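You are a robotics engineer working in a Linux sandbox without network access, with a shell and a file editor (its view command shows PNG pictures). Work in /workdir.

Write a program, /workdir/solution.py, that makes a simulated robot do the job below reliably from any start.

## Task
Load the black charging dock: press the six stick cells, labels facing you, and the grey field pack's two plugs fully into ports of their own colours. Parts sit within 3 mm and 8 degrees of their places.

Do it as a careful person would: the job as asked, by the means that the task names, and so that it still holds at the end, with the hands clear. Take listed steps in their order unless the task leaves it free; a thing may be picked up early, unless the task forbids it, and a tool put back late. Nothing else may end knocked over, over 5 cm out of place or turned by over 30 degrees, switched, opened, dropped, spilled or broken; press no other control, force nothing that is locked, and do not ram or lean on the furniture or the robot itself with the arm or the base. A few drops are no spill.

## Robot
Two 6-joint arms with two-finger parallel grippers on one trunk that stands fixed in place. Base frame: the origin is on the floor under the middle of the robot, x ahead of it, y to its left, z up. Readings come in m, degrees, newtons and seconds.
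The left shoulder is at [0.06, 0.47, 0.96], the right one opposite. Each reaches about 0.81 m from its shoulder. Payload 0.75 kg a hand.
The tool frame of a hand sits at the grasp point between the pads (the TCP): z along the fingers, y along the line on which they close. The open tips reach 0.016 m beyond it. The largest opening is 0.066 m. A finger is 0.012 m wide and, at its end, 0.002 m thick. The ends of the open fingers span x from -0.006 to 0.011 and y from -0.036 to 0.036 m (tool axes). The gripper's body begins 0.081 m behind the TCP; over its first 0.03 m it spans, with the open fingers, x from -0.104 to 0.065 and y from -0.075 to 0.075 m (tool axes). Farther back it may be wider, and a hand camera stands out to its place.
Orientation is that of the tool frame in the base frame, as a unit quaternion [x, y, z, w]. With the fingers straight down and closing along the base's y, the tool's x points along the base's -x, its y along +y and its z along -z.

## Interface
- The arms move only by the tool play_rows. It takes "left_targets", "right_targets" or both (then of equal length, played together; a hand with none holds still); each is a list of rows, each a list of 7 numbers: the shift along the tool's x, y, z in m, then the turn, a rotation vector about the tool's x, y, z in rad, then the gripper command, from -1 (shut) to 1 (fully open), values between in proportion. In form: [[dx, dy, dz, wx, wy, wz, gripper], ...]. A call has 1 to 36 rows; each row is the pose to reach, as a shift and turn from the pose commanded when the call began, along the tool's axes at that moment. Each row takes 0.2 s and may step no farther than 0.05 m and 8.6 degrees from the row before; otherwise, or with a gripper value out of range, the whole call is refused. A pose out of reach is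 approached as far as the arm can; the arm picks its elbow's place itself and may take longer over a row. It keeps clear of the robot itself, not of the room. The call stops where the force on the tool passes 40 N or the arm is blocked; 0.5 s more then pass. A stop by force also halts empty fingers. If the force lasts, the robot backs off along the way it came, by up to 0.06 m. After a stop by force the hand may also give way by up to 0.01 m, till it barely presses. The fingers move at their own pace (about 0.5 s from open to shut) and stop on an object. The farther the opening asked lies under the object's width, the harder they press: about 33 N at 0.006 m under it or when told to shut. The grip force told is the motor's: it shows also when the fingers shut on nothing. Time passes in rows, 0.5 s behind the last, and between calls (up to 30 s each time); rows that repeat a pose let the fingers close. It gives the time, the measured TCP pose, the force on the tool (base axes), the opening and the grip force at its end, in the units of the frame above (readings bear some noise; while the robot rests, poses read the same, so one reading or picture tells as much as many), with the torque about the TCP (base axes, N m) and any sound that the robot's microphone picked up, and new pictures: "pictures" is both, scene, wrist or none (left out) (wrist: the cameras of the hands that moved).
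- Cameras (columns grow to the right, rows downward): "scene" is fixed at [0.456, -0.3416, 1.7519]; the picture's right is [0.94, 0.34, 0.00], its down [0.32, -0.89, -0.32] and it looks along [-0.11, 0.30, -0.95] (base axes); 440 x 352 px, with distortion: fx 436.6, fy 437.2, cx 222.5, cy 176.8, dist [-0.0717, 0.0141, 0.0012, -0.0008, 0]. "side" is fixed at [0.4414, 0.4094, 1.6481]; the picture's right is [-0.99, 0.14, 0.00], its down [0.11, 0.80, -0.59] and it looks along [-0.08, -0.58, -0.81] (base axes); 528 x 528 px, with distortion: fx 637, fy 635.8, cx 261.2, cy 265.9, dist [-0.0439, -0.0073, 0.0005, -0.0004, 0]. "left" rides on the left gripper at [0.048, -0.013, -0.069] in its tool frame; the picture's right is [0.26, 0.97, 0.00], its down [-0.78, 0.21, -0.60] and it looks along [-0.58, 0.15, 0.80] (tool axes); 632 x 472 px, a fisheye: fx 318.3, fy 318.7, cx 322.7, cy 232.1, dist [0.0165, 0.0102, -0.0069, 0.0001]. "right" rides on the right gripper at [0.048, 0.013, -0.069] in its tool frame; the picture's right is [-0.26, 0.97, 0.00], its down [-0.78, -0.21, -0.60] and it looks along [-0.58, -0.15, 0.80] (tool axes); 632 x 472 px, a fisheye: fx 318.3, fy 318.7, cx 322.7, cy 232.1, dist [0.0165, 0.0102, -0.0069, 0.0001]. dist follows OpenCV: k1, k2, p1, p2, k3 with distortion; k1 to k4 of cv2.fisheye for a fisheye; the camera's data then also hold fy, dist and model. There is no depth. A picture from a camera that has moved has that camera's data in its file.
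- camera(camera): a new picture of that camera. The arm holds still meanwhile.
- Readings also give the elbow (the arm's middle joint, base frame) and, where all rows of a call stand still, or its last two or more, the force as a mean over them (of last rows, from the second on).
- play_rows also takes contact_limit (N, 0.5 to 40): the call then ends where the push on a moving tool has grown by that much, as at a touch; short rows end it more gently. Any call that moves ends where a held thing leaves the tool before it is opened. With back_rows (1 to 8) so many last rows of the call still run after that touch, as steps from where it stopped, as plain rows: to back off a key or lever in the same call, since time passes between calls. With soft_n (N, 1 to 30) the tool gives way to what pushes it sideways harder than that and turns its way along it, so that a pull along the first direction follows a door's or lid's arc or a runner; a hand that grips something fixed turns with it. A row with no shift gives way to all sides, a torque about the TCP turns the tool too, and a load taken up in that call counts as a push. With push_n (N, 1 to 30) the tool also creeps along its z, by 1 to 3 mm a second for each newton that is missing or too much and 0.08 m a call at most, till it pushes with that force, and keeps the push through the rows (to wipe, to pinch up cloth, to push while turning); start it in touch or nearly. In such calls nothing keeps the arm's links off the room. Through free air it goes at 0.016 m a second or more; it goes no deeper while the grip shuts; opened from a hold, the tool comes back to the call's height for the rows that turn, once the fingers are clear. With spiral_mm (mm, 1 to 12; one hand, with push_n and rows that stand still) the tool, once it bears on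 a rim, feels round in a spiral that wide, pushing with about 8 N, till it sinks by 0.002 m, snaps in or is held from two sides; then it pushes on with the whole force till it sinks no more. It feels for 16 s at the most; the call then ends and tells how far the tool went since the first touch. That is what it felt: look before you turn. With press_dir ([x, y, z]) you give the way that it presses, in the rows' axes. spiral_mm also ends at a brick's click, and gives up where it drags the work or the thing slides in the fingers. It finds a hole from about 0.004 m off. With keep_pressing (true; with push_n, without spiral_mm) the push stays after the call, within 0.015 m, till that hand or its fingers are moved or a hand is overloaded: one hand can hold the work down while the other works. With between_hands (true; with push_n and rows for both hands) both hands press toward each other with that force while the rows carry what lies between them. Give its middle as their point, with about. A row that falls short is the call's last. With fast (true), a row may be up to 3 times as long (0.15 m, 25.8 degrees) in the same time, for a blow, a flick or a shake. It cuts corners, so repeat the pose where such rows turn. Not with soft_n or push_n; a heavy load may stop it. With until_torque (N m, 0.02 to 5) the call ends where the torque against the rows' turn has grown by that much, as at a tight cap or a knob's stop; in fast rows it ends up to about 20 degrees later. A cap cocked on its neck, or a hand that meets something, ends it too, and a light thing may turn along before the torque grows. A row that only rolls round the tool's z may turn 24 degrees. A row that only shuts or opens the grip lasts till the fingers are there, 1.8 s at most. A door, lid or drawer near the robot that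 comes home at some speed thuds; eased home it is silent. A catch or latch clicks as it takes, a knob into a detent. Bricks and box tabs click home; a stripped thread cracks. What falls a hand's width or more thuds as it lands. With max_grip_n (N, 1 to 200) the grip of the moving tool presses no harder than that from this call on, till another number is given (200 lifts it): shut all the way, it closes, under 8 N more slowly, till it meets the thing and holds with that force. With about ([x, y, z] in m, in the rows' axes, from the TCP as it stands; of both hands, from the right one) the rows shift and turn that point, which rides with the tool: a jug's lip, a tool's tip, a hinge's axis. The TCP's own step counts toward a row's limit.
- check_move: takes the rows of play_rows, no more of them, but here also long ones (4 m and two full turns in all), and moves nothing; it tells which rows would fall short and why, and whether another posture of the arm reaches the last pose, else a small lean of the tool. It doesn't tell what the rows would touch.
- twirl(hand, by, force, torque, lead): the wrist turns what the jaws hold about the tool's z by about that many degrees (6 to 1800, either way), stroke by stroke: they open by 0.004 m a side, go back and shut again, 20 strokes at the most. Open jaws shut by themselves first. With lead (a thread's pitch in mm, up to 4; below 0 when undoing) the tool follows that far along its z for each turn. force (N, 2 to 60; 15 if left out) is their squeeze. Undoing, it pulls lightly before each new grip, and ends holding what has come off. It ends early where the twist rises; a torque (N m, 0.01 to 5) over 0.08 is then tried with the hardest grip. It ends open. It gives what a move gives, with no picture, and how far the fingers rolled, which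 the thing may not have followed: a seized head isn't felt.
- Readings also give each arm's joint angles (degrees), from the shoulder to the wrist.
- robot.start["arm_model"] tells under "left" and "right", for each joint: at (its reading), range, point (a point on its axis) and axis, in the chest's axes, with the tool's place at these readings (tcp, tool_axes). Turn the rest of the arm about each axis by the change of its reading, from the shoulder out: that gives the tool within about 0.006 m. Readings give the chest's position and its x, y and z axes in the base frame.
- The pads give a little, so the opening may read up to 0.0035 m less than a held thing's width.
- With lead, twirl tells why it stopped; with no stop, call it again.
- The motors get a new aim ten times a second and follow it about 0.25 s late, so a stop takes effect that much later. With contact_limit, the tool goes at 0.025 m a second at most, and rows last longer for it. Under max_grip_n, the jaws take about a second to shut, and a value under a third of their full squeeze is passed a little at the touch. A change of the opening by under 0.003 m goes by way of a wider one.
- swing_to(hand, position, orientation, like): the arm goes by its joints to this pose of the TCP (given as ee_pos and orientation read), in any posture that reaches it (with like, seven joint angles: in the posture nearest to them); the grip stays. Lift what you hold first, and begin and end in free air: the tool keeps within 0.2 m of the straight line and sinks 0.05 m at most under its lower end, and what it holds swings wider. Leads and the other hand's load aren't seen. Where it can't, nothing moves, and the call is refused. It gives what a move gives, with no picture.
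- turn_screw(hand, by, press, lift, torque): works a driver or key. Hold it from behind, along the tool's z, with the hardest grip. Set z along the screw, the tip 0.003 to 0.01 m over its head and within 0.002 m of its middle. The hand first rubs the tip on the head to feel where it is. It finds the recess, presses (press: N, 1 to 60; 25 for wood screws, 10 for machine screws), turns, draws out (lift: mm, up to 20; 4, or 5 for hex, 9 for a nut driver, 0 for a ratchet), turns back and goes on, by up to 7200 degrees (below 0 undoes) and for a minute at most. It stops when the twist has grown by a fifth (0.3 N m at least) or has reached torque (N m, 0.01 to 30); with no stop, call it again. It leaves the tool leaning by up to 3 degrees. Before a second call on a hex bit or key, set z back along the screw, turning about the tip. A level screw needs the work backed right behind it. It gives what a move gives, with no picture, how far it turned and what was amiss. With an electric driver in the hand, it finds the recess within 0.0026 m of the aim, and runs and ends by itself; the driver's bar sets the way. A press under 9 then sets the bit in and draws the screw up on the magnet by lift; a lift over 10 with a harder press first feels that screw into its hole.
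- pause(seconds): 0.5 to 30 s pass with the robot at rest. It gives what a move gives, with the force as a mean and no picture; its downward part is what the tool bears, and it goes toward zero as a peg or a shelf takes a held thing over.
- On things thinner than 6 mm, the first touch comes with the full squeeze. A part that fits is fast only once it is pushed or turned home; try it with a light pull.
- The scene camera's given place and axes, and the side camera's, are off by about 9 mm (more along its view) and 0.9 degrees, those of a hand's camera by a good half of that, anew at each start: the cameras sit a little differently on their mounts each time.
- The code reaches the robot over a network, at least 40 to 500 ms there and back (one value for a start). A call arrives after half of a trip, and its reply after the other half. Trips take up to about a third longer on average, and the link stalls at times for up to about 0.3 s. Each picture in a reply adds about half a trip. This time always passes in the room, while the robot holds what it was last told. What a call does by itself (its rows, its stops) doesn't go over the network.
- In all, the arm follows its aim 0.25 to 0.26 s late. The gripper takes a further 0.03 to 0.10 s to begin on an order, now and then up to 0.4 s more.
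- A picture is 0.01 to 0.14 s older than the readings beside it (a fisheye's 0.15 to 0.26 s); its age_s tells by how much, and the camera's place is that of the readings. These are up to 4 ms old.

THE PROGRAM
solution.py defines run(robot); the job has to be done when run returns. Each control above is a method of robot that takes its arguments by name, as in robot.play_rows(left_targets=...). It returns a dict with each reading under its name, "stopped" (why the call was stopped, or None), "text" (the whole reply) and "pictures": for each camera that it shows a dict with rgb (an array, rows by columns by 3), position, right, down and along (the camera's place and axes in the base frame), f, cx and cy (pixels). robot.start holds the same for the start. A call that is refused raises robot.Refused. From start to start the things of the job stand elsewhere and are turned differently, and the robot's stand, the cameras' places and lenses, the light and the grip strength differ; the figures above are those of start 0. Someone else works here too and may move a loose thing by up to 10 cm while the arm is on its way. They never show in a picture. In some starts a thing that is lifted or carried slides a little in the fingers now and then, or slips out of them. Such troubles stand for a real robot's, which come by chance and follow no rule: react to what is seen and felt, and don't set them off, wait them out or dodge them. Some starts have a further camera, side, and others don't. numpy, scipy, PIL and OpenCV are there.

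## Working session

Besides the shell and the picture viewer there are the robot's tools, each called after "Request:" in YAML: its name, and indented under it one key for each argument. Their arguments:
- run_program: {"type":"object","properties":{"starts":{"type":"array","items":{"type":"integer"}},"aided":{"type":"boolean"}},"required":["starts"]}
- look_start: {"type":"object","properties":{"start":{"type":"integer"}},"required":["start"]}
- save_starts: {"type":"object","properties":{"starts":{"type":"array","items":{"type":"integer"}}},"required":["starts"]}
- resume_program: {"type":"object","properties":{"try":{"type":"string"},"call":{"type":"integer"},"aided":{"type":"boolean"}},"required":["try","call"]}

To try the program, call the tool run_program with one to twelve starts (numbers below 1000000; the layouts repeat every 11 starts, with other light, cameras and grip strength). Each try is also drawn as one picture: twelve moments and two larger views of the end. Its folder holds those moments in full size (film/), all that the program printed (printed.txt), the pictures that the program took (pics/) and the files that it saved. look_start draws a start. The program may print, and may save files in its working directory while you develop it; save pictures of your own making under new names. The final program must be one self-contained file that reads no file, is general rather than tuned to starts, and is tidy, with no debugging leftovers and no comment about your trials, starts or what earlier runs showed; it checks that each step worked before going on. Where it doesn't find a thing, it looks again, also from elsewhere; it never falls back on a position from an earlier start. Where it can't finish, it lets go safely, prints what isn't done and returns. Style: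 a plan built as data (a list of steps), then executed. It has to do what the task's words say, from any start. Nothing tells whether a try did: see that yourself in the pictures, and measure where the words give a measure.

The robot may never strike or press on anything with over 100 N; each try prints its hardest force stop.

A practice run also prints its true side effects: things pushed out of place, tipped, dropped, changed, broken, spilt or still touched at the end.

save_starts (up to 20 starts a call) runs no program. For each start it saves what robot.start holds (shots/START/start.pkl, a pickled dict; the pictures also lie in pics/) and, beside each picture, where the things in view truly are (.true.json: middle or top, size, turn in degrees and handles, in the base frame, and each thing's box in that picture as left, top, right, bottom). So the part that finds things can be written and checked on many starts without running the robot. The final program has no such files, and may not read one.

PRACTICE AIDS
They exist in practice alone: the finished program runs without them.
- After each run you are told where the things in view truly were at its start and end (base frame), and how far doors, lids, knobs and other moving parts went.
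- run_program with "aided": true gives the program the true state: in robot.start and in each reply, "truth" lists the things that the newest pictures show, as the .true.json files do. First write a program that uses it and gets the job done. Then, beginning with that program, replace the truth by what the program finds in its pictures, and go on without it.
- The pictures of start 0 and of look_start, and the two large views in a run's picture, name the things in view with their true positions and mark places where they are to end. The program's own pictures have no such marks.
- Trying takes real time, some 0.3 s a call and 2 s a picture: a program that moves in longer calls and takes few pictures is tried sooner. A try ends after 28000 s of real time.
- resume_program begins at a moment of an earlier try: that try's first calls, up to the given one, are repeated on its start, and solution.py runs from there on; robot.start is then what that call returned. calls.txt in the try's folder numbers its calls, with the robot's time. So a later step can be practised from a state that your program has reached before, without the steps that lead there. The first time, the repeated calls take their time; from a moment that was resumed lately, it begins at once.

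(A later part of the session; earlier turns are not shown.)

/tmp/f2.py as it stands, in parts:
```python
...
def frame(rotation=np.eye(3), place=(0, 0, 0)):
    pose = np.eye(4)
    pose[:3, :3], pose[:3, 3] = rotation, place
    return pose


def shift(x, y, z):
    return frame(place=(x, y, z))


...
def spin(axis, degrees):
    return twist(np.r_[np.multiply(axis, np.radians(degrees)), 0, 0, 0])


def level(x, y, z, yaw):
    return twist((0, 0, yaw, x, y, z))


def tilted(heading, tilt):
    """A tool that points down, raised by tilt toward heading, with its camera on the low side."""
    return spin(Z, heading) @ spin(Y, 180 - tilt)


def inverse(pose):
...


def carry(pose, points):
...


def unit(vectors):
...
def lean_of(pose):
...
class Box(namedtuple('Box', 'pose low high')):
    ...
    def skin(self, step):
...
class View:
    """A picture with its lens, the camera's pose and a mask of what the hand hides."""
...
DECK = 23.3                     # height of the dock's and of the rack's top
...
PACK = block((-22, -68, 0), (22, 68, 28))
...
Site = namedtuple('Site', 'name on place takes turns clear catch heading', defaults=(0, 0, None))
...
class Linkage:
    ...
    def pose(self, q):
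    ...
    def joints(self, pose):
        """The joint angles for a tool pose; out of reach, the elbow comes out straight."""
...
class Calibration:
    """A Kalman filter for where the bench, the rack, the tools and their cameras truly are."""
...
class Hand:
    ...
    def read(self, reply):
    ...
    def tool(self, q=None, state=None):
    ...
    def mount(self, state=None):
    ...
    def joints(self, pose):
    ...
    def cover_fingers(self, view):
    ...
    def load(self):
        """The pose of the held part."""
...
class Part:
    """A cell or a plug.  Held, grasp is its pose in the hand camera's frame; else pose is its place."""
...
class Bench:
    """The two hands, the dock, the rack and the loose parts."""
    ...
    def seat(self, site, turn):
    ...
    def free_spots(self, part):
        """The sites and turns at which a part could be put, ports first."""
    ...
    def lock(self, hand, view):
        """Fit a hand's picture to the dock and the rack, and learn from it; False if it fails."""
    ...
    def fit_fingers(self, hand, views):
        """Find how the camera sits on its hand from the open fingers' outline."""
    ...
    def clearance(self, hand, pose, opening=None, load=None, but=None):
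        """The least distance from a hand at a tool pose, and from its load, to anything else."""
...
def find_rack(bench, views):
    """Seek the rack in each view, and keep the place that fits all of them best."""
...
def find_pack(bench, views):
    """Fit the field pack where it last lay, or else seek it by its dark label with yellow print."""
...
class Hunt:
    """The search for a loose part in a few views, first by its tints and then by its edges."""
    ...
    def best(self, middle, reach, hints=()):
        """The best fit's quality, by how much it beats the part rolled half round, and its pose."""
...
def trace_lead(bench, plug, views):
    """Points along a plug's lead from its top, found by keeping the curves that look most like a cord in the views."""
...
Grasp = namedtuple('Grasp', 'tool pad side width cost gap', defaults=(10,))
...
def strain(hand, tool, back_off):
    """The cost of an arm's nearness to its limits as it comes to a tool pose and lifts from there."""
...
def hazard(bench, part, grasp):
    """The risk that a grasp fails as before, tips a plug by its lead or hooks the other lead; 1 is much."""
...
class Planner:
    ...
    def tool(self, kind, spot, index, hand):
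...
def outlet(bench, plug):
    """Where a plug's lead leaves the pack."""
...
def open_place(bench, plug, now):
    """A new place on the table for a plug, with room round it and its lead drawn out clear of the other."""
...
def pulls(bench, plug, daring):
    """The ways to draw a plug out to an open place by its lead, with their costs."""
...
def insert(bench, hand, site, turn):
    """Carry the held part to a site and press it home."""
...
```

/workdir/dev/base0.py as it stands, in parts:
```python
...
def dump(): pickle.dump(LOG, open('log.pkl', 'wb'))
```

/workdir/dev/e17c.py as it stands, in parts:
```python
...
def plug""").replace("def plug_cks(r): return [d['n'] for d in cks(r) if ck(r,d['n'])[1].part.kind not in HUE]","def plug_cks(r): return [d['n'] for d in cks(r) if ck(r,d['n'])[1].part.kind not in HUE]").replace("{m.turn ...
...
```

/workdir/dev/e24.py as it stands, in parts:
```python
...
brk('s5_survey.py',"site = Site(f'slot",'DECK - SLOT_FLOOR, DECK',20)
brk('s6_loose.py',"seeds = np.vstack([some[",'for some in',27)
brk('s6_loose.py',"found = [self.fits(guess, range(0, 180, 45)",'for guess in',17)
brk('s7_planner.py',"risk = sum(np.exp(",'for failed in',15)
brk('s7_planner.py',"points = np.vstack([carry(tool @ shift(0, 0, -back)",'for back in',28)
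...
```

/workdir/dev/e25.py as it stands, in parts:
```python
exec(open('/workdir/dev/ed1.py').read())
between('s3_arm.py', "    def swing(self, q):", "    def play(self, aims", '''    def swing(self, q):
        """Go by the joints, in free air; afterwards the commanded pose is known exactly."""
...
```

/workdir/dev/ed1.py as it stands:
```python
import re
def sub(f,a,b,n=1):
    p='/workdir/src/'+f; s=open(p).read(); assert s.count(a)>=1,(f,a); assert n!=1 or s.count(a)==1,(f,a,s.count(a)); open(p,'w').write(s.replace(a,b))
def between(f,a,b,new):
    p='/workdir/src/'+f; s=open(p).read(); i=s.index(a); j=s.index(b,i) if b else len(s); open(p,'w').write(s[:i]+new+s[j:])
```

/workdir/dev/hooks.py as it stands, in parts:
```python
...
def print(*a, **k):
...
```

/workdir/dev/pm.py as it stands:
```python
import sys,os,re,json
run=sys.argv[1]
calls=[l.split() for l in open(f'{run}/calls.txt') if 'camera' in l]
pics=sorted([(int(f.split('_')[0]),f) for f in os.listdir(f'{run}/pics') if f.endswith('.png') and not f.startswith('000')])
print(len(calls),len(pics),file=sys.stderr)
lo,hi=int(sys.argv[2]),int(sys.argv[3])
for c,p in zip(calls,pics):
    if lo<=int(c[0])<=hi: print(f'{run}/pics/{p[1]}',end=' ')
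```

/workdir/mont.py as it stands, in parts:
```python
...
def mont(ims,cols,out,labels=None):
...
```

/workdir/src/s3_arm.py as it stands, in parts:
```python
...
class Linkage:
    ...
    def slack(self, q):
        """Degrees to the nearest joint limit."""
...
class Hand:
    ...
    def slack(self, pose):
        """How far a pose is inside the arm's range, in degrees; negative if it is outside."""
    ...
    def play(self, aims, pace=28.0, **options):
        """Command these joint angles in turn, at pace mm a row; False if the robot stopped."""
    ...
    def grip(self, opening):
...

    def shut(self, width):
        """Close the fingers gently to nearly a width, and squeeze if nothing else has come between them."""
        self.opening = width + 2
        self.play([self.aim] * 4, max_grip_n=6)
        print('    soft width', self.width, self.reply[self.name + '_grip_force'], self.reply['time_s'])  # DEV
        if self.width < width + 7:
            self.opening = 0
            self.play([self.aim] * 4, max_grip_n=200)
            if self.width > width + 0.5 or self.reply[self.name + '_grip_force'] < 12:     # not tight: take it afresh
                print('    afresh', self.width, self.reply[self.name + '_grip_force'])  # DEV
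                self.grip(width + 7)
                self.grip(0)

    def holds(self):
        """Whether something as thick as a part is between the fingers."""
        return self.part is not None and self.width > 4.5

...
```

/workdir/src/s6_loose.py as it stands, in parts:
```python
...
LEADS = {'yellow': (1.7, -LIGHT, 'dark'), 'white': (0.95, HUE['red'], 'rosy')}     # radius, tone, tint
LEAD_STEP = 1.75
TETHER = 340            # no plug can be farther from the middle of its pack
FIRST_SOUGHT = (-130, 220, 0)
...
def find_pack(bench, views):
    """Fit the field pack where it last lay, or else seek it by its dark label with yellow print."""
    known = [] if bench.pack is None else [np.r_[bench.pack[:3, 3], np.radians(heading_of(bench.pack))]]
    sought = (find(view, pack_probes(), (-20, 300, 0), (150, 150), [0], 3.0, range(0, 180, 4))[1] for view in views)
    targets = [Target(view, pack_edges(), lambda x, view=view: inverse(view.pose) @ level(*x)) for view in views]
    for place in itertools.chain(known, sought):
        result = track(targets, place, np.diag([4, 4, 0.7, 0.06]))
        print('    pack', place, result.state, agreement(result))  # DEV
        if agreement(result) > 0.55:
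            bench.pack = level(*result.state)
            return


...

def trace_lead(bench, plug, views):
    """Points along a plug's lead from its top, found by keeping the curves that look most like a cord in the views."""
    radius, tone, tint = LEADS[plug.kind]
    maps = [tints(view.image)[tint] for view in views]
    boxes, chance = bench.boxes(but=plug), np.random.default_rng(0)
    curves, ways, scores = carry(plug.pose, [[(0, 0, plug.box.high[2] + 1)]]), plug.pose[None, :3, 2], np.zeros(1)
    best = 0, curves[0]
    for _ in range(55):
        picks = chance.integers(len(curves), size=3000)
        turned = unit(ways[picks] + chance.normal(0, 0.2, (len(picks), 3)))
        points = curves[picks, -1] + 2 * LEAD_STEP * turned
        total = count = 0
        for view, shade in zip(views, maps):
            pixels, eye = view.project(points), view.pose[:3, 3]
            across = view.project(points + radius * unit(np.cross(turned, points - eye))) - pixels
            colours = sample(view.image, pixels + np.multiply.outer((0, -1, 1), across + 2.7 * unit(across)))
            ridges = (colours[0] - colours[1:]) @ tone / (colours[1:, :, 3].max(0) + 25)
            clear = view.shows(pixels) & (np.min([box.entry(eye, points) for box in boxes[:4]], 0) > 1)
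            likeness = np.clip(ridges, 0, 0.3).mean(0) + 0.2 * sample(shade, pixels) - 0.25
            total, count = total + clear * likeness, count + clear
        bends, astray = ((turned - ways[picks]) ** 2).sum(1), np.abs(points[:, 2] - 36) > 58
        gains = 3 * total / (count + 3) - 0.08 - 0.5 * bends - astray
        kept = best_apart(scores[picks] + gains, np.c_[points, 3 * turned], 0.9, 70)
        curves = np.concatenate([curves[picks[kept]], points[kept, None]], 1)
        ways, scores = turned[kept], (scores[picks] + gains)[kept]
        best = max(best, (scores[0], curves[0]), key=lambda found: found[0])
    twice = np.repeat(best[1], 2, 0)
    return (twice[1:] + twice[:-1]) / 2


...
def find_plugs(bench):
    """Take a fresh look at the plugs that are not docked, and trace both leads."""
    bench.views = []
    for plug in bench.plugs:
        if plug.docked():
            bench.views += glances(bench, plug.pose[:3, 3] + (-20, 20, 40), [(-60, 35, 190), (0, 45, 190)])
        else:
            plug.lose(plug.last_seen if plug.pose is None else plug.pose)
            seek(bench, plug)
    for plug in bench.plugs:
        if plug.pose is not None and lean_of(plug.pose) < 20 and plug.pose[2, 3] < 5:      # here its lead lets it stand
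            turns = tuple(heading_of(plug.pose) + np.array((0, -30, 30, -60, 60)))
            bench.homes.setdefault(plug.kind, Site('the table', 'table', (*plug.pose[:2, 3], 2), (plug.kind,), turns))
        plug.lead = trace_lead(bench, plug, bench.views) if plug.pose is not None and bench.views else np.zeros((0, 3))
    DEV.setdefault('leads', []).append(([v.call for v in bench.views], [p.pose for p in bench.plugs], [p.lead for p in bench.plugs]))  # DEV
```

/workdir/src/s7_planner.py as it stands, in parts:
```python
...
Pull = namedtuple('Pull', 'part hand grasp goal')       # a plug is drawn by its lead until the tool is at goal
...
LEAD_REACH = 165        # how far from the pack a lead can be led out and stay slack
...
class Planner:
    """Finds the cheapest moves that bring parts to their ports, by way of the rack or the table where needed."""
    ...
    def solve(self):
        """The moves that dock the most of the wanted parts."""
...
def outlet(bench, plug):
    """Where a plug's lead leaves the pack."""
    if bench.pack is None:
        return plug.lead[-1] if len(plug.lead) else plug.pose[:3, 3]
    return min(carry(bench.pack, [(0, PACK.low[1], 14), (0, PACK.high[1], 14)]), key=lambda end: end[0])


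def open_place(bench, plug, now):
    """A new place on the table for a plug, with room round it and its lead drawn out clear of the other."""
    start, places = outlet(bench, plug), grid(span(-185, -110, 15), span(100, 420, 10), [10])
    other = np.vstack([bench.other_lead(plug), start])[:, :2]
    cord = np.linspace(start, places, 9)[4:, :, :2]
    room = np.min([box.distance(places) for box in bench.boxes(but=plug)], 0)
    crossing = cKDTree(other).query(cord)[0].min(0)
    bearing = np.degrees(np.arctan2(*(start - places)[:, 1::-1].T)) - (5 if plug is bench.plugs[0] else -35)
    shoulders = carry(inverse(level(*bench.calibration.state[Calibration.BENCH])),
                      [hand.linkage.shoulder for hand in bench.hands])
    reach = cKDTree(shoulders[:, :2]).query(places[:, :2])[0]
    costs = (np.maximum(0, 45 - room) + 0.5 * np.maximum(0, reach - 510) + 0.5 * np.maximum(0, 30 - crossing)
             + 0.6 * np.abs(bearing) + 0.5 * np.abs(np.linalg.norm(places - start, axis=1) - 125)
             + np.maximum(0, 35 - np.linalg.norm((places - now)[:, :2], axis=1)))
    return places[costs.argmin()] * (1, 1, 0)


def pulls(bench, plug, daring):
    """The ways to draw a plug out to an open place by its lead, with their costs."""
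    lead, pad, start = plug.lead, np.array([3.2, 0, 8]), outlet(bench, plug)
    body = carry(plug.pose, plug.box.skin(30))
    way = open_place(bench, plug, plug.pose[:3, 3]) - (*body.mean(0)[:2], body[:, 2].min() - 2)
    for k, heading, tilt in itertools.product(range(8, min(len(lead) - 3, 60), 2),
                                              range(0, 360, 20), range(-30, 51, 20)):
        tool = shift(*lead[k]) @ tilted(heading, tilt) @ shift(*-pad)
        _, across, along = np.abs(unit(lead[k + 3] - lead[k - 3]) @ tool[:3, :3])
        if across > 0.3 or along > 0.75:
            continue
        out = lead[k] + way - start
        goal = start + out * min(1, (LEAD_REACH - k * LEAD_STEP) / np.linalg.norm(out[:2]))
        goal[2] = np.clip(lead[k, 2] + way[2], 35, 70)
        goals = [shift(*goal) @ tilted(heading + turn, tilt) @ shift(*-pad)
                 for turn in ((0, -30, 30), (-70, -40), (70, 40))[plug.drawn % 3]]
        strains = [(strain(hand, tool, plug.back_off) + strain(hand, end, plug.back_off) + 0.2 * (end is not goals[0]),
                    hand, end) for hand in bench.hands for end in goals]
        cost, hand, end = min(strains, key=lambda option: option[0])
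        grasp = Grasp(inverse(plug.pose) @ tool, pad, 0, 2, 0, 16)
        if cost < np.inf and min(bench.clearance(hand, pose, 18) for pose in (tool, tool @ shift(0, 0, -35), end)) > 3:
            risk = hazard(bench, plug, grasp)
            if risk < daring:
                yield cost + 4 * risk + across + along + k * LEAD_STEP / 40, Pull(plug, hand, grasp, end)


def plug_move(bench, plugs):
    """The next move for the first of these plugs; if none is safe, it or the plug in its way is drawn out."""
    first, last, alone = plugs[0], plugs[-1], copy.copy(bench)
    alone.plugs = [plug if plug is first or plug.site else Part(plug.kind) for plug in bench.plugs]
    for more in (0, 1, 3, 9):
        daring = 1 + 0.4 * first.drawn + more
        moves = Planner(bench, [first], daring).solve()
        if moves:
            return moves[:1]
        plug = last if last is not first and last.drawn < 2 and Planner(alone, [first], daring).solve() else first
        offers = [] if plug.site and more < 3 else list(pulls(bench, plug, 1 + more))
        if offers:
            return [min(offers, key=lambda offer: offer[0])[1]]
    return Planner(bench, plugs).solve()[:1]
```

View /workdir/v/a.png

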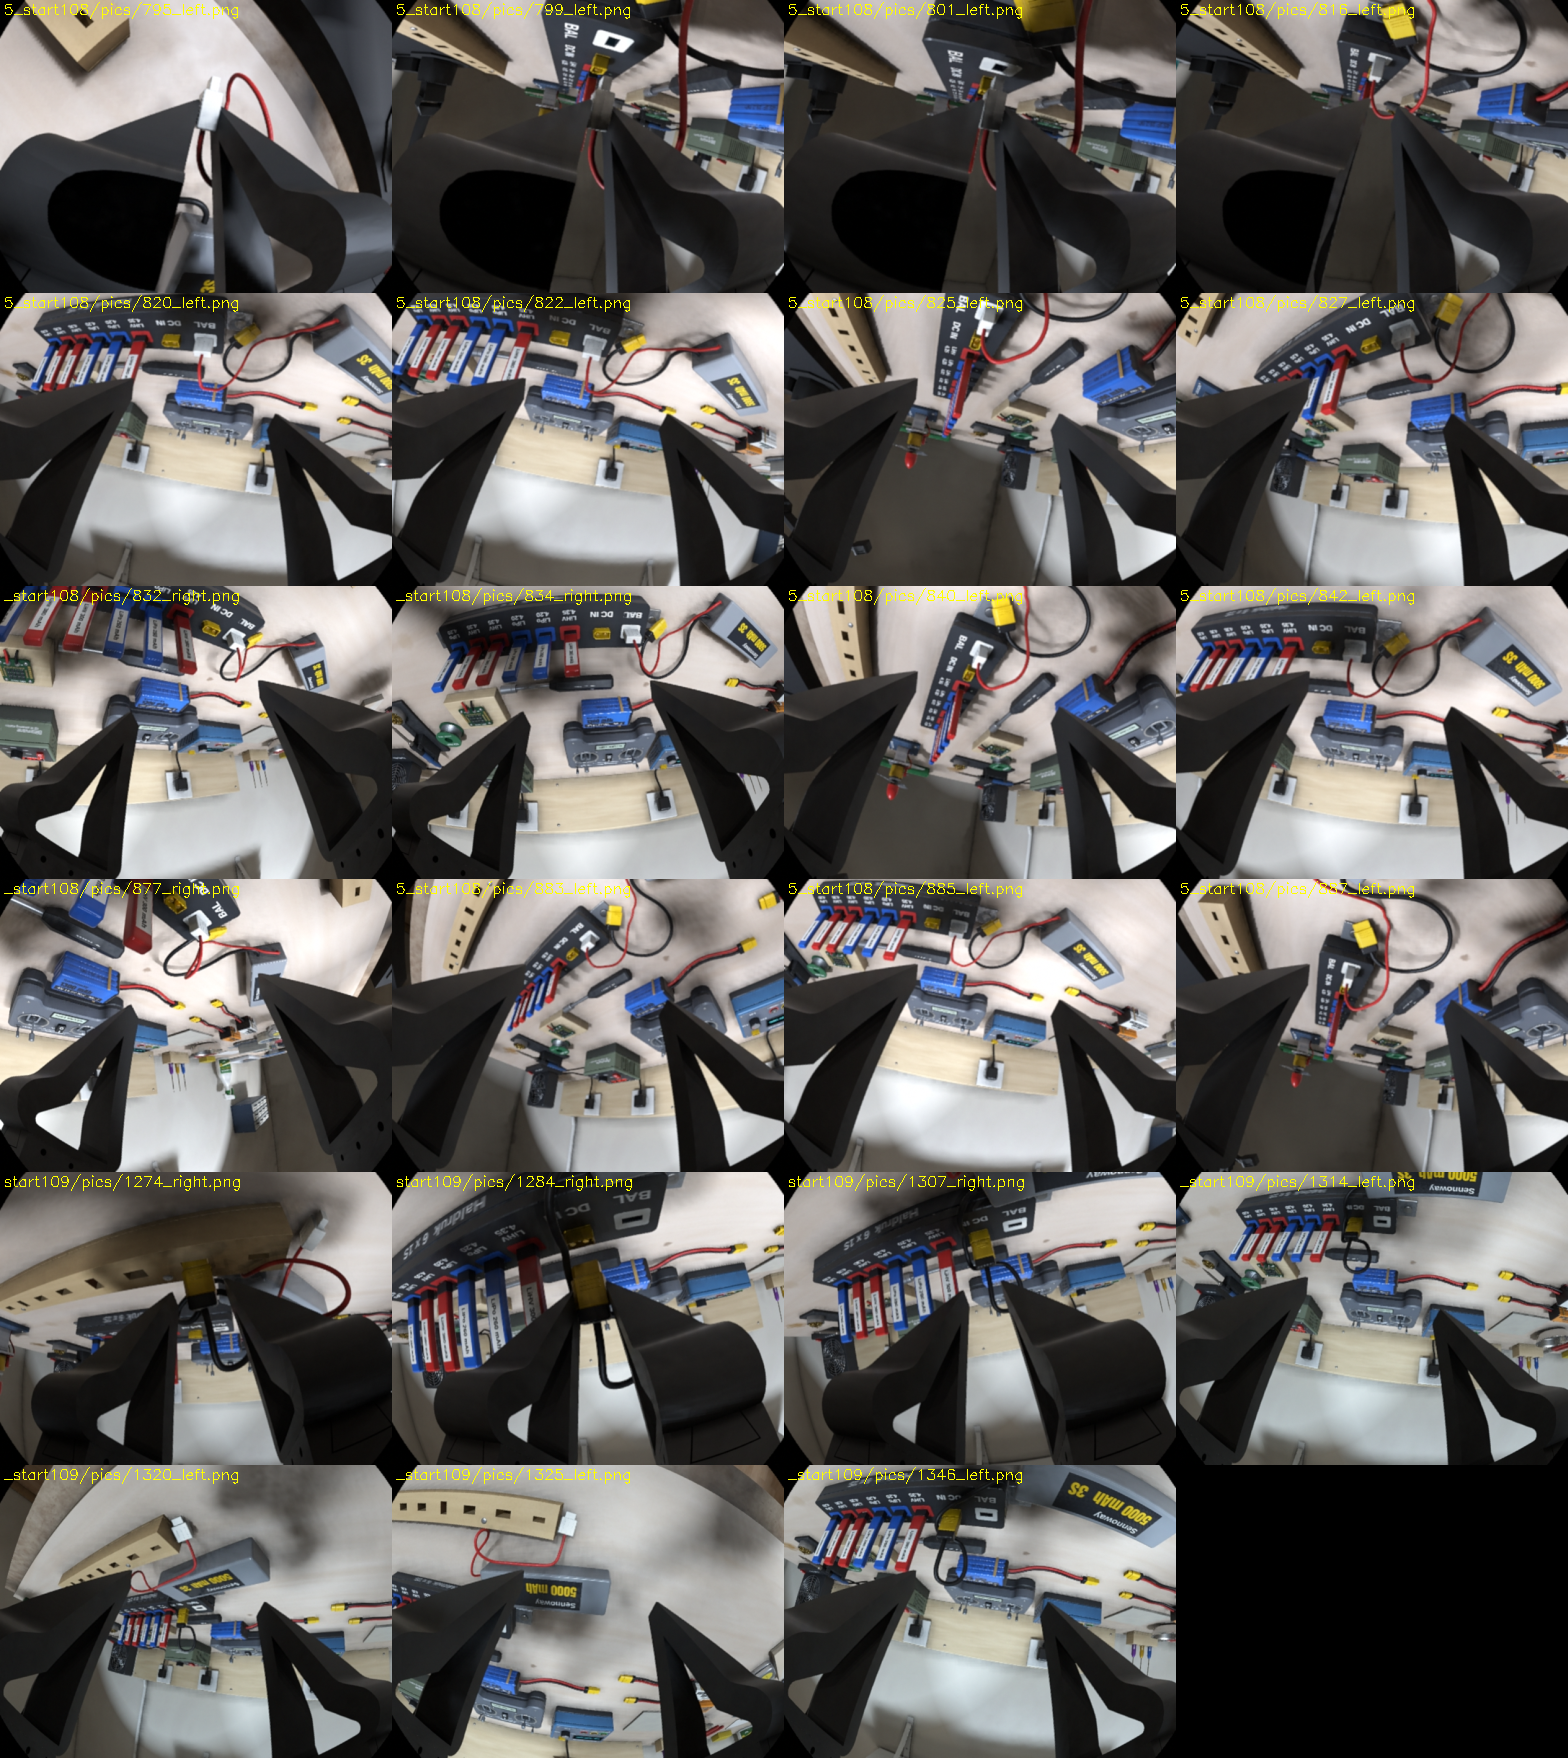

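```bash
cd /workdir; cat > dev/rp.py <<'E'
import sys,os,json,pickle,time
sys.path.insert(0,'/workdir'); exec(open('/workdir/dev/lib.py').read())
run,lay,x0,y0,c0,c1,docked=sys.argv[1],sys.argv[2],float(sys.argv[3]),float(sys.argv[4]),int(sys.argv[5]),int(sys.argv[6]),sys.argv[7]
class R: start=pickle.load(open(f'/workdir/shots/{lay}/start.pkl','rb'))
calls=[l.split() for l in open(f'{run}/calls.txt') if 'camera' in l]
pics=sorted([(int(f.split('_')[0]),f) for f in os.listdir(f'{run}/pics') if f.endswith('.png') and not f.startswith('000')])
b=Bench(R); b.calibration.state[Calibration.BENCH]=x0+136,y0+14,868,0
H={h.name:h for h in b.hands}
def get(f):
    d=json.load(open(f'{run}/pics/{f[:-4]}.json')); d['rgb']=cv2.imread(f'{run}/pics/{f}')[...,::-1].copy()
    h=H[f.split('_')[1][:-4]]; v=View(d)
    h.q=h.linkage.joints(frame(np.array([d['right'],d['down'],d['along']]).T,np.array(d['position'])*1000)@inverse(h.built_camera))
    h.width=66; v.pose,v.q,v.call=h.tool()@h.mount(),h.q,0
    return h,v
hp=[(int(c[0]),p[1]) for c,p in zip(calls,pics) if 'left' in p[1] or 'right' in p[1]]
for name in ('right','left'):
    vs=[get(f)[1] for c,f in hp if name in f][:4]; h=H[name]; b.fit_fingers(h,vs); L=[]
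    for v in vs:
        h.cover_fingers(v)
        if b.lock(h,v): L.append(v)
    if not b.rack_found: find_rack(b,L)
    print(name,len(L),b.calibration.state[:8])
b.cells=[Part('red',shift(0,24*i,DECK-6.4),Site('p','dock',(0,24*i,DECK-6.4),('red',),(0,))) for i in range(6)]
d=[p for p in b.plugs if p.kind==docked][0]; o=[p for p in b.plugs if p is not d][0]
d.site,d.turn=[s for s in b.free_spots(d) if s[0].on=='dock'][0]; d.pose=b.seat(d.site,d.turn)
views=[]
for c,f in hp:
    if c0<=c<=c1:
        h,v=get(f); h.cover_fingers(v); print(f,b.lock(h,v)); views.append(v)
find_pack(b,views)
q,m,o.pose=Hunt(b,o,views).best(np.array([float(sys.argv[8])-x0-136,float(sys.argv[9])-y0-14,10]),40)
print(q,m,o.pose[:3,3],lean_of(o.pose),b.pack[:3,3])
for p in b.plugs: p.lead=trace_lead(b,p,views); print(p.kind,len(p.lead),p.lead[::4].round(0).tolist())
pickle.dump((b.calibration.state,b.pack,[(p.pose,p.lead) for p in b.plugs],[h.q for h in b.hands],lay,docked),open(f'/tmp/{run[-3:]}.pkl','wb'))
E
(timeout 200 python3 dev/rp.py runs/025_start110 0 435 -190 539 556 yellow 523 33 > /tmp/o110.txt 2>&1 &  timeout 200 python3 dev/rp.py runs/025_start108 9 385 -190 821 837 white 525 38 > /tmp/o108.txt 2>&1; wait); cat /tmp/o110.txt /tmp/o108.txt
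```

```text
fingers [88] [88]
    rack 0.61 [-134.  -14.    0.    0.] [-135.68  -13.88   -0.45    0.  ] 0.7326388888888888
    rack 0.92 [-138.  -12.    0.    0.] [-135.71  -13.89   -0.44    0.  ] 0.7222222222222222
    rack 0.92 [-138.  -14.    0.    0.] [-135.7   -13.9    -0.44    0.  ] 0.7256944444444444
    rack 0.8 [-134.    -12.      0.      0.03] [-135.67  -13.88   -0.47    0.  ] 0.7291666666666666
right 4 [ 573.08 -174.82  869.9     0.   -135.68  -13.88   -0.45    0.  ]
fingers [88] [88]
left 4 [ 571.76 -172.48  869.55    0.01 -135.49  -13.58   -0.48    0.  ]
594_left.png True
596_left.png True
598_left.png True
600_left.png True
605_right.png True
610_left.png True
    pack [ 22.   150.     0.     1.54] [ 35.24 149.09   0.26   1.58] 0.28807947019867547
    pack [ 10.   282.     0.     2.23] [ 10.46 282.17  -0.1    2.19] 0.7436823104693141
    axes [0.82 0.73 0.71 0.64 0.64] [-39.64 219.14  13.25] [0.77 0.6  0.22]
    fit [0.74, 0.48, 0.44, 0.5, 0.42]
0.7462566048930824 0.001637818426738047 [-55.72 201.63   4.91] 76.92643448229772 [ 10.46 282.17  -0.1 ]
yellow 111 [[0.0, 150.0, 54.0], [1.0, 150.0, 61.0], [1.0, 150.0, 68.0], [3.0, 152.0, 75.0], [7.0, 156.0, 79.0], [13.0, 160.0, 79.0], [17.0, 165.0, 76.0], [21.0, 168.0, 71.0], [24.0, 171.0, 66.0], [24.0, 174.0, 60.0], [22.0, 176.0, 53.0], [19.0, 177.0, 47.0], [16.0, 177.0, 41.0], [11.0, 176.0, 36.0], [6.0, 176.0, 31.0], [-1.0, 176.0, 29.0], [-7.0, 178.0, 28.0], [-14.0, 179.0, 26.0], [-21.0, 181.0, 25.0], [-27.0, 183.0, 23.0], [-33.0, 187.0, 23.0], [-39.0, 190.0, 21.0], [-44.0, 194.0, 19.0], [-49.0, 198.0, 17.0], [-53.0, 204.0, 15.0], [-56.0, 210.0, 14.0], [-56.0, 217.0, 14.0], [-53.0, 223.0, 15.0]]
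white 49 [[-39.0, 217.0, 10.0], [-34.0, 221.0, 11.0], [-28.0, 224.0, 11.0], [-22.0, 229.0, 11.0], [-17.0, 233.0, 8.0], [-14.0, 237.0, 3.0], [-12.0, 240.0, -2.0], [-9.0, 242.0, -8.0], [-7.0, 245.0, -14.0], [-3.0, 249.0, -19.0], [2.0, 252.0, -22.0], [7.0, 257.0, -22.0], [13.0, 262.0, -22.0]]
fingers [88] [88]
    rack 0.91 [-138.  -12.    0.    0.] [-135.63  -13.84   -0.33    0.  ] 0.7125984251968503
    rack 0.87 [-138.  -14.    0.    0.] [-135.63  -13.84   -0.33    0.  ] 0.7204724409448819
    rack 0.84 [-138.  -12.    0.    0.] [-135.63  -13.84   -0.33    0.  ] 0.7125984251968503
right 4 [ 525.48 -183.19  870.09   -0.01 -135.63  -13.84   -0.33    0.  ]
fingers [88] [88]
left 4 [ 522.11 -177.58  866.59   -0.   -135.66  -13.57   -0.46    0.  ]
883_left.png True
885_left.png True
887_left.png True
889_left.png True
891_left.png True
893_left.png True
895_left.png True
897_left.png True
899_left.png True
    pack [  1.   237.     0.     2.79] [  8.81 222.76   0.04   2.81] 0.12727272727272726
    pack [ 10.   150.     0.     1.61] [  8.16 149.29  -1.27   1.63] 0.1767497034400949
    pack [ 13.   243.     0.     2.44] [ 20.42 237.28  -0.14   2.61] 0.12916246215943492
    pack [ -8.   237.     0.     2.86] [  2.07 239.13  -0.23   2.91] 0.12352309344790548
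    pack [ 19.   354.     0.     1.33] [ 20.04 357.56  -0.3    1.28] 0.12284069097888675
    pack [-11.   342.     0.     2.79] [-11.   341.2   -0.03   2.8 ] 0.6724137931034483
    axes [0.99 0.99 0.97 0.97 0.96] [  5.58 214.75   9.95] [ 0.29 -0.76  0.58]
    fit [0.81, 0.82, 0.61, 0.81, 0.81]
0.8459387786898902 0.040079637333114815 [ -5.31 223.73   5.28] 67.31799487868857 [-11.   341.2   -0.03]
yellow 111 [[13.0, 204.0, 16.0], [19.0, 200.0, 18.0], [25.0, 197.0, 19.0], [31.0, 197.0, 21.0], [38.0, 197.0, 21.0], [45.0, 200.0, 22.0], [51.0, 203.0, 22.0], [56.0, 208.0, 22.0], [60.0, 213.0, 22.0], [63.0, 220.0, 22.0], [65.0, 226.0, 21.0], [67.0, 232.0, 19.0], [68.0, 238.0, 16.0], [68.0, 245.0, 13.0], [65.0, 251.0, 11.0], [61.0, 256.0, 9.0], [55.0, 260.0, 7.0], [49.0, 263.0, 6.0], [42.0, 265.0, 4.0], [35.0, 265.0, 3.0], [29.0, 264.0, 2.0], [22.0, 263.0, 2.0], [15.0, 261.0, 3.0], [9.0, 259.0, 4.0], [2.0, 257.0, 6.0], [-5.0, 256.0, 8.0], [-11.0, 257.0, 10.0], [-17.0, 258.0, 13.0]]
white 111 [[0.0, 180.0, 40.0], [1.0, 179.0, 47.0], [2.0, 180.0, 54.0], [5.0, 181.0, 60.0], [11.0, 183.0, 63.0], [17.0, 186.0, 63.0], [22.0, 191.0, 61.0], [26.0, 195.0, 58.0], [29.0, 199.0, 54.0], [31.0, 204.0, 48.0], [31.0, 207.0, 42.0], [29.0, 211.0, 37.0], [26.0, 214.0, 31.0], [24.0, 216.0, 25.0], [22.0, 219.0, 19.0], [21.0, 221.0, 12.0], [20.0, 224.0, 6.0], [17.0, 229.0, 2.0], [14.0, 235.0, 1.0], [9.0, 240.0, 2.0], [4.0, 245.0, 3.0], [-1.0, 248.0, 5.0], [-7.0, 250.0, 8.0], [-13.0, 252.0, 12.0], [-19.0, 254.0, 15.0], [-25.0, 256.0, 17.0], [-31.0, 260.0, 20.0], [-37.0, 263.0, 22.0]]
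```

```bash
cd /workdir; cat > dev/rq.py <<'E'
import sys,pickle,time,collections
sys.path.insert(0,'/workdir'); exec(open('/workdir/dev/lib.py').read())
state,pack,pl,qs,lay,docked=pickle.load(open(f'/tmp/{sys.argv[1]}.pkl','rb'))
class R: start=pickle.load(open(f'/workdir/shots/{lay}/start.pkl','rb'))
b=Bench(R); b.calibration.state=state; b.pack=pack; b.rack_found=True
b.cells=[Part('red',shift(0,24*i,DECK-6.4),Site('p','dock',(0,24*i,DECK-6.4),('red',),(0,))) for i in range(6)]
d=[p for p in b.plugs if p.kind==docked][0]; o=[p for p in b.plugs if p is not d][0]
d.site,d.turn=[s for s in b.free_spots(d) if s[0].on=='dock'][0]
for p,(pose,lead) in zip(b.plugs,pl): p.pose,p.lead=pose,lead
for h,q in zip(b.hands,qs): h.q=q
if __name__=='__main__' and len(sys.argv)<3:
    lead=o.lead; pad=np.array([3.2,0,8]); rows=[]
    for k,heading,tilt in itertools.product(range(8,len(lead)-3,4),range(0,360,20),range(-30,71,20)):
        tool=shift(*lead[k])@tilted(heading,tilt)@shift(*-pad)
        _,across,along=np.abs(unit(lead[k+3]-lead[k-3])@tool[:3,:3])
        if across>0.65: continue
        for h in b.hands:
            s=strain(h,tool,70)
            if s<np.inf:
                c=min(b.clearance(h,p,18) for p in (tool,tool@shift(0,0,-35)))
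                if c>-1: rows.append((k,heading,tilt,h.name,round(across,2),round(along,2),round(s,1),round(c,1),round(hazard(b,o,Grasp(inverse(o.pose)@tool,pad,0,2,0,16)),1)))
    print(len(rows)); [print(r) for r in rows[::max(1,len(rows)//30)]]
    print(open_place(b,o,o.pose[:3,3]),outlet(b,o),len(list(pulls(b,o,10))))
E
python3 dev/rq.py 108 > /tmp/a.txt & python3 dev/rq.py 110 > /tmp/b.txt; wait; cat /tmp/a.txt /tmp/b.txt | sed 's/np.float64//g'; grep -n "^PACK" -A2 src/s2_shapes.py; grep -n "def tilted" -A4 src/s0*.py; python3 - <<'E'
import cv2,sys
sys.path.insert(0,'/workdir')
from mont import mont
P='/workdir/runs/025_start110/pics/'
mont([cv2.resize(cv2.imread(P+f)[0:200,180:460],None,fx=2.5,fy=2.5,interpolation=cv2.INTER_CUBIC) for f in ('598_left.png','600_left.png','605_right.png','610_left.png')],2,'/workdir/v/a.png')
E
```

```text
4
(12, 20, 50, 'right', (0.34), (0.61), (0.3), (-0.5), (8.1))
(16, 340, 30, 'left', (0.53), (0.36), (0.6), (0.7), (6.0))
(56, 160, -30, 'left', (0.56), (0.12), (0.2), (1.4), (0.3))
(60, 160, -30, 'left', (0.37), (0.24), (0.1), (-0.3), (0.0))
[-155.  280.    0.] [-33.79 277.13  13.97] 0
0
[-140.  320.    0.] [-44.86 242.62  13.9 ] 0
17:PACK = block((-22, -68, 0), (22, 68, 28))
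18-
19-
55:def tilted(heading, tilt):
56-    """A tool that points down, raised by tilt toward heading, with its camera on the low side."""
57-    return spin(Z, heading) @ spin(Y, 180 - tilt)
58-
59-
```

View /workdir/v/a.png

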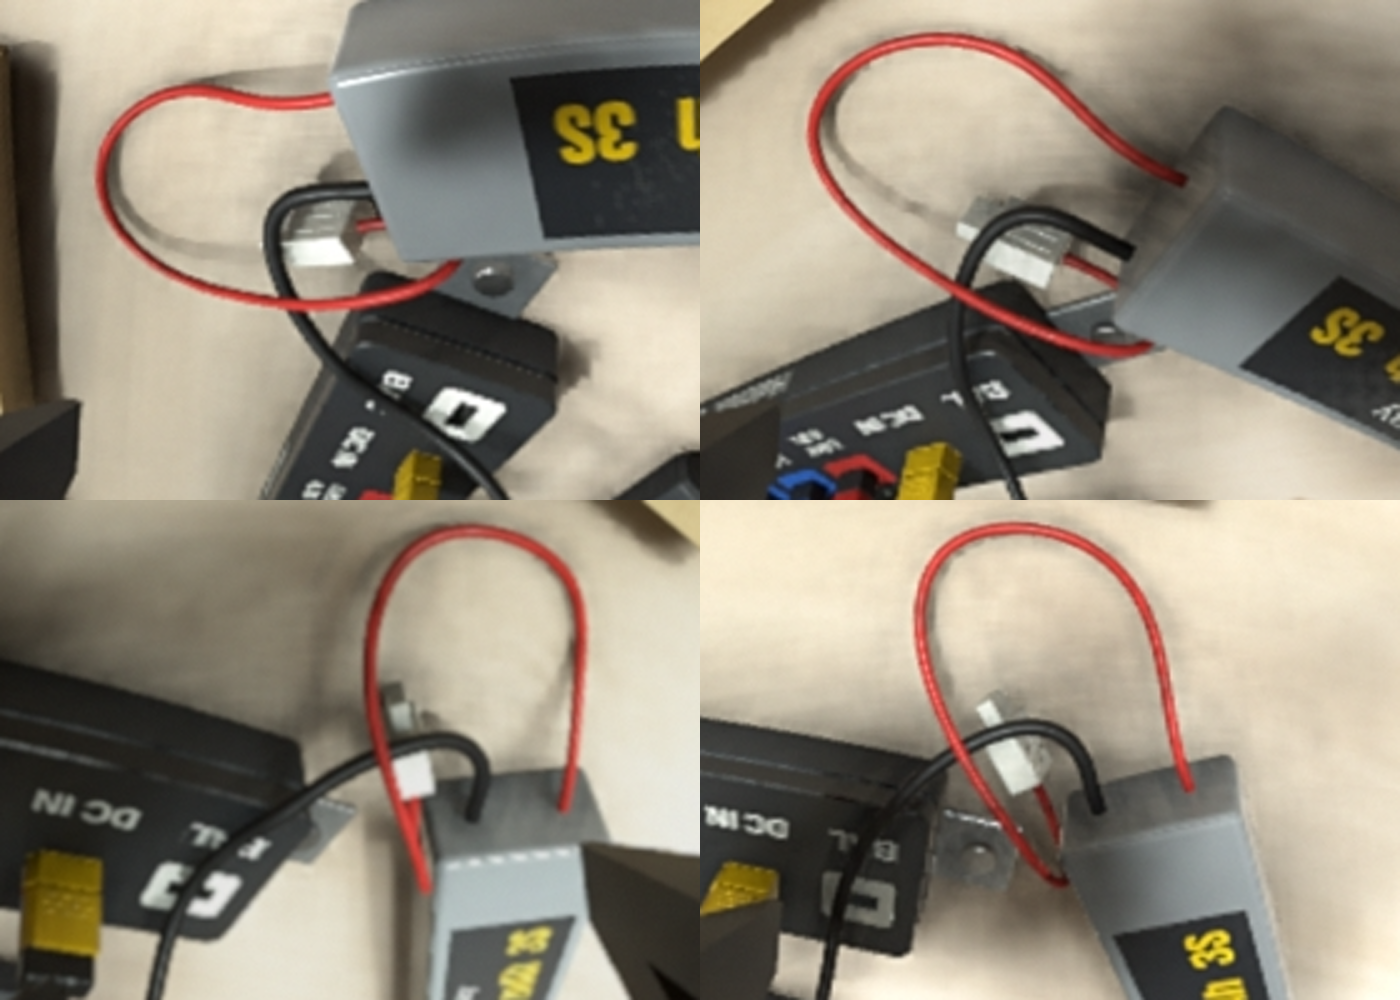

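```bash
cd /workdir; cat > dev/e26.py <<'E'
exec(open('/workdir/dev/ed1.py').read())
between('s3_arm.py', "    def shut(self, width):", "    def holds(self):", '''    def shut(self, width):
        """Close the fingers gently, and squeeze only if what they have met is about this wide."""
        self.opening = 0
        self.play([self.aim] * 7, max_grip_n=6)
        print('    soft width', self.width, self.reply[self.name + '_grip_force'], self.reply['time_s'])  # DEV
        if self.width < width + 5:
            self.play([self.aim] * 3, max_grip_n=200)
            if self.reply[self.name + '_grip_force'] < 12:      # not tight, so take it afresh
                self.grip(width + 9)
                self.grip(0)

''')
sub('s6_loose.py', '''    """Fit the field pack where it last lay, or else seek it by its dark label with yellow print."""
''', '''    """Fit the field pack where it last lay, or else seek it by its label; its y axis points to the leads' end."""
''')
sub('s6_loose.py', """            bench.pack = level(*result.state)
""", """            pack, front = level(*result.state), (-1, 0, 0) if bench.pack is None else bench.pack[:3, 1]
            bench.pack = pack @ spin(Z, 180 * (pack[:3, 1] @ front < 0))
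""")
sub('s6_loose.py', '''def trace_lead(bench, plug, views):
    """Points along a plug's lead from its top, found by keeping the curves that look most like a cord in the views."""
    radius, tone, tint = LEADS[plug.kind]
''', '''def trace_lead(bench, plug, start, way):
    """Points along a plug's lead from one end, found by keeping the curves that look most like a cord in the views."""
    (radius, tone, tint), views = LEADS[plug.kind], bench.views
''')
sub('s6_loose.py', "carry(plug.pose, [[(0, 0, plug.box.high[2] + 1)]]), plug.pose[None, :3, 2], np.zeros(1)", "start[None, None], way[None], np.zeros(1)")
sub('s6_loose.py', """        plug.lead = trace_lead(bench, plug, bench.views) if plug.pose is not None and bench.views else np.zeros((0, 3))
""", """        plug.lead = np.zeros((0, 3))
        if plug.pose is not None and bench.views:
            plug.lead = trace_lead(bench, plug, carry(plug.pose, (0, 0, plug.box.high[2] + 1)), plug.pose[:3, 2])
""")
sub('s6_loose.py', "LEAD_STEP = 1.75\n", "LEAD_STEP, LEAD_POINTS = 1.75, 117\n")
between('s7_planner.py', "    return min(carry(bench.pack, [(0, PACK.low[1]", "def open_place", """    return carry(bench.pack, (0, PACK.high[1], 14))


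""")
between('s7_planner.py', "def pulls(bench, plug, daring):", "def plug_move", '''def pulls(bench, plug, daring, leeway=0, lead=None):
    """The ways to draw a plug out to an open place by its lead, with their costs; leeway admits awkward pinches."""
    lead, start = plug.lead if lead is None else lead, outlet(bench, plug)
    body, stride = carry(plug.pose, plug.box.skin(30)), 20 - 10 * leeway
    way = open_place(bench, plug, plug.pose[:3, 3]) - (*body.mean(0)[:2], body[:, 2].min() - 2)
    for k, heading, tilt in itertools.product(range(8, min(len(lead) - 3, 60 + 12 * leeway), 2 + leeway),
                                              range(0, 360, stride), range(-30 - 20 * leeway, 51, stride)):
        pad = np.array([3.2, 0, 8 + 3 * leeway])
        tool = shift(*lead[k]) @ tilted(heading, tilt) @ shift(*-pad)
        _, across, along = np.abs(unit(lead[k + 3] - lead[k - 3]) @ tool[:3, :3])
        if not (across <= 0.3 + 0.3 * leeway and along <= 0.75):
            continue
        out = lead[k] + way - start
        goal = start + out * min(1, (LEAD_REACH + 15 * leeway - k * LEAD_STEP) / np.linalg.norm(out[:2]))
        goal[2] = np.clip(lead[k, 2] + way[2], 35 + 15 * leeway, 70)
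        goals = [shift(*goal) @ tilted(heading + turn, tilt) @ shift(*-pad)
                 for turn in ((0, -30, 30), (-70, -40), (70, 40))[0 if leeway else plug.drawn % 3]]
        hands = [hand for hand in bench.hands if hand.slack(tool) > 6]
        strains = [(strain(hand, tool, plug.back_off) + strain(hand, end, plug.back_off) + 0.2 * (end is not goals[0]),
                    hand, end) for hand in hands for end in goals]
        cost, hand, end = min(strains, key=lambda option: option[0], default=(np.inf, None, None))
        grasp, poses = Grasp(inverse(plug.pose) @ tool, pad, 0, 2, 0, 16), (tool, tool @ shift(0, 0, -35), end)
        if cost < np.inf and all(bench.clearance(hand, pose, 18) > 3 - 2.5 * leeway for pose in poses):
            risk = hazard(bench, plug, grasp)
            if risk < daring:
                yield cost + 4 * risk + across + along + k * LEAD_STEP / 40, Pull(plug, hand, grasp, end)


def last_pulls(bench, plug):
    """Any way at all to draw a plug out; if its lead was lost on the way, that is traced from the pack instead."""
    offers = list(pulls(bench, plug, np.inf, 1))
    if bench.pack is not None and len(plug.lead) < 0.8 * LEAD_POINTS:
        start = carry(bench.pack, (12 if plug.kind == 'white' else -12, PACK.high[1] + 1, 14))
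        lead = trace_lead(bench, plug, start, bench.pack[:3, 1])[::-1]
        offers += pulls(bench, plug, np.inf, 1, np.vstack([np.full((LEAD_POINTS - len(lead), 3), np.nan), lead]))
    return offers


''')
sub('s7_planner.py', """    return Planner(bench, plugs).solve()[:1]
""", """    offers = [] if first.site else last_pulls(bench, first)
    return [min(offers, key=lambda offer: offer[0])[1]] if offers else Planner(bench, plugs).solve()[:1]
""")
E
python3 dev/e26.py; python3 - <<'E'
s=open('/workdir/dev/rp.py').read()
s=s.replace("for p in b.plugs: p.lead=trace_lead(b,p,views); print(p.kind,len(p.lead),p.lead[::4].round(0).tolist())","""b.views=views
for p in b.plugs: p.lead=trace_lead(b,p,carry(p.pose, (0, 0, p.box.high[2] + 1)), p.pose[:3, 2]); print(p.kind,len(p.lead))
for p in b.plugs:
    L=trace_lead(b,p,carry(b.pack, (12 if p.kind == 'white' else -12, PACK.high[1] + 1, 14)),b.pack[:3,1]); print('back',p.kind,len(L),L[::8].round(0).tolist())
t=time.time(); offers=sorted(last_pulls(b,o),key=lambda x:x[0]); print(len(offers),time.time()-t)
for c,m in offers[:6]: T=o.pose@m.grasp.tool; print(round(c,1),m.hand.name,T[:3,3],T[:3,2],'->',m.goal[:3,3],hazard(b,o,m.grasp),b.clearance(m.hand,T,18))
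t=time.time(); print([type(m).__name__ for m in plug_move(b,[o])],time.time()-t,__import__('resource').getrusage(0).ru_maxrss // 1024)""")
open('/workdir/dev/rp.py','w').write(s)
E
(timeout 400 python3 dev/rp.py runs/025_start110 0 435 -190 539 556 yellow 523 33 > /tmp/o110.txt 2>&1 &  timeout 400 python3 dev/rp.py runs/025_start108 9 385 -190 821 837 white 525 38 > /tmp/o108.txt 2>&1; wait); tail -n 14 /tmp/o110.txt /tmp/o108.txt; python3 mont.py v/a.png 4 0.62 $(python3 dev/pm.py runs/025_start108 520 630 | tr ' ' '\n' | tail -8) $(python3 dev/pm.py runs/025_start107 380 640 | tr ' ' '\n' | awk 'NR%4==0' | head -16)
```

```text
==> /tmp/o110.txt <==
back yellow 111 [[-39.0, 232.0, 14.0], [-51.0, 226.0, 13.0], [-56.0, 214.0, 14.0], [-52.0, 201.0, 17.0], [-42.0, 193.0, 22.0], [-30.0, 186.0, 24.0], [-18.0, 180.0, 26.0], [-4.0, 177.0, 29.0], [8.0, 177.0, 35.0], [18.0, 177.0, 44.0], [24.0, 175.0, 57.0], [23.0, 168.0, 69.0], [16.0, 161.0, 78.0], [5.0, 153.0, 76.0]]
back white 111 [[-53.0, 252.0, 14.0], [-63.0, 243.0, 13.0], [-74.0, 238.0, 7.0], [-84.0, 230.0, 1.0], [-93.0, 220.0, 2.0], [-98.0, 207.0, 4.0], [-95.0, 193.0, 4.0], [-86.0, 184.0, 5.0], [-73.0, 184.0, 11.0], [-61.0, 189.0, 15.0], [-51.0, 198.0, 21.0], [-45.0, 208.0, 28.0], [-36.0, 218.0, 31.0], [-26.0, 227.0, 29.0]]
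132 26.656014442443848
4.5 left [-87.47 184.05  15.67] [ 0.49 -0.09 -0.87] -> [-129.06  274.71   57.93] 0.3969728917075266 1.2136112305285707
4.5 left [-78.25 186.89  19.69] [ 0.49 -0.09 -0.87] -> [-137.07  282.64   57.93] 0.3969728917075266 5.233332677573564
4.5 left [-82.01 183.09  18.87] [ 0.49 -0.09 -0.87] -> [-123.6   273.75   61.13] 0.3969728917075266 0.8636112305285657
4.5 left [-82.87 185.2   17.88] [ 0.49 -0.09 -0.87] -> [-133.22  278.37   57.93] 0.3969728917075266 3.427548221431543
4.5 left [-72.79 185.93  22.89] [ 0.49 -0.09 -0.87] -> [-131.61  281.68   61.13] 0.3969728917075266 4.883332677573563
4.5 left [-87.1  185.45  15.67] [ 0.47 -0.17 -0.87] -> [-128.68  276.11   57.93] 0.3969728917075266 1.2136112305285707
plan 1 0
plan 1 0
plan 1 0
plan 1 0
['Pull'] 32.52570581436157 491

==> /tmp/o108.txt <==
back yellow 111 [[-23.0, 272.0, 14.0], [-20.0, 259.0, 15.0], [-8.0, 256.0, 9.0], [5.0, 258.0, 5.0], [18.0, 262.0, 3.0], [32.0, 264.0, 2.0], [45.0, 264.0, 5.0], [57.0, 258.0, 8.0], [67.0, 248.0, 12.0], [68.0, 236.0, 17.0], [64.0, 223.0, 22.0], [58.0, 211.0, 23.0], [48.0, 202.0, 21.0], [35.0, 197.0, 22.0]]
back white 111 [[-45.0, 280.0, 14.0], [-42.0, 269.0, 22.0], [-32.0, 260.0, 21.0], [-21.0, 255.0, 15.0], [-9.0, 251.0, 10.0], [3.0, 246.0, 4.0], [12.0, 237.0, -0.0], [19.0, 226.0, 5.0], [22.0, 219.0, 17.0], [25.0, 215.0, 30.0], [29.0, 209.0, 42.0], [30.0, 200.0, 52.0], [23.0, 191.0, 60.0], [13.0, 184.0, 64.0]]
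32 13.803254842758179
3.4 left [ 50.11 260.63  15.87] [ 0.47 -0.17 -0.87] -> [-100.18  320.91   57.93] 0.01399764114683241 1.4097951323273517
3.5 left [ 53.95 257.3   17.1 ] [ 0.47 -0.17 -0.87] -> [-104.37  323.18   57.93] 0.04312469361090143 2.6406493527843704
3.6 left [ 47.1  262.67  16.01] [ 0.32 -0.12 -0.94] -> [-94.66 317.11  59.24] 0.003284435774076236 0.5617532349248755
3.7 left [ 51.52 260.12  17.18] [ 0.32 -0.12 -0.94] -> [-98.77 320.39  59.24] 0.01461233959417904 1.4664327705744995
3.7 left [ 49.73 259.24  15.87] [ 0.49 -0.09 -0.87] -> [-100.56  319.51   57.93] 0.041111533147667315 1.4097951323273374
3.7 left [ 48.93 261.06  14.31] [ 0.6  -0.22 -0.77] -> [-101.79  316.42   56.37] 0.016019110068858047 1.2814344530338992
plan 1 0
plan 1 0
plan 1 0
plan 1 0
['Pull'] 21.885541915893555 782
193 193
164 164
```

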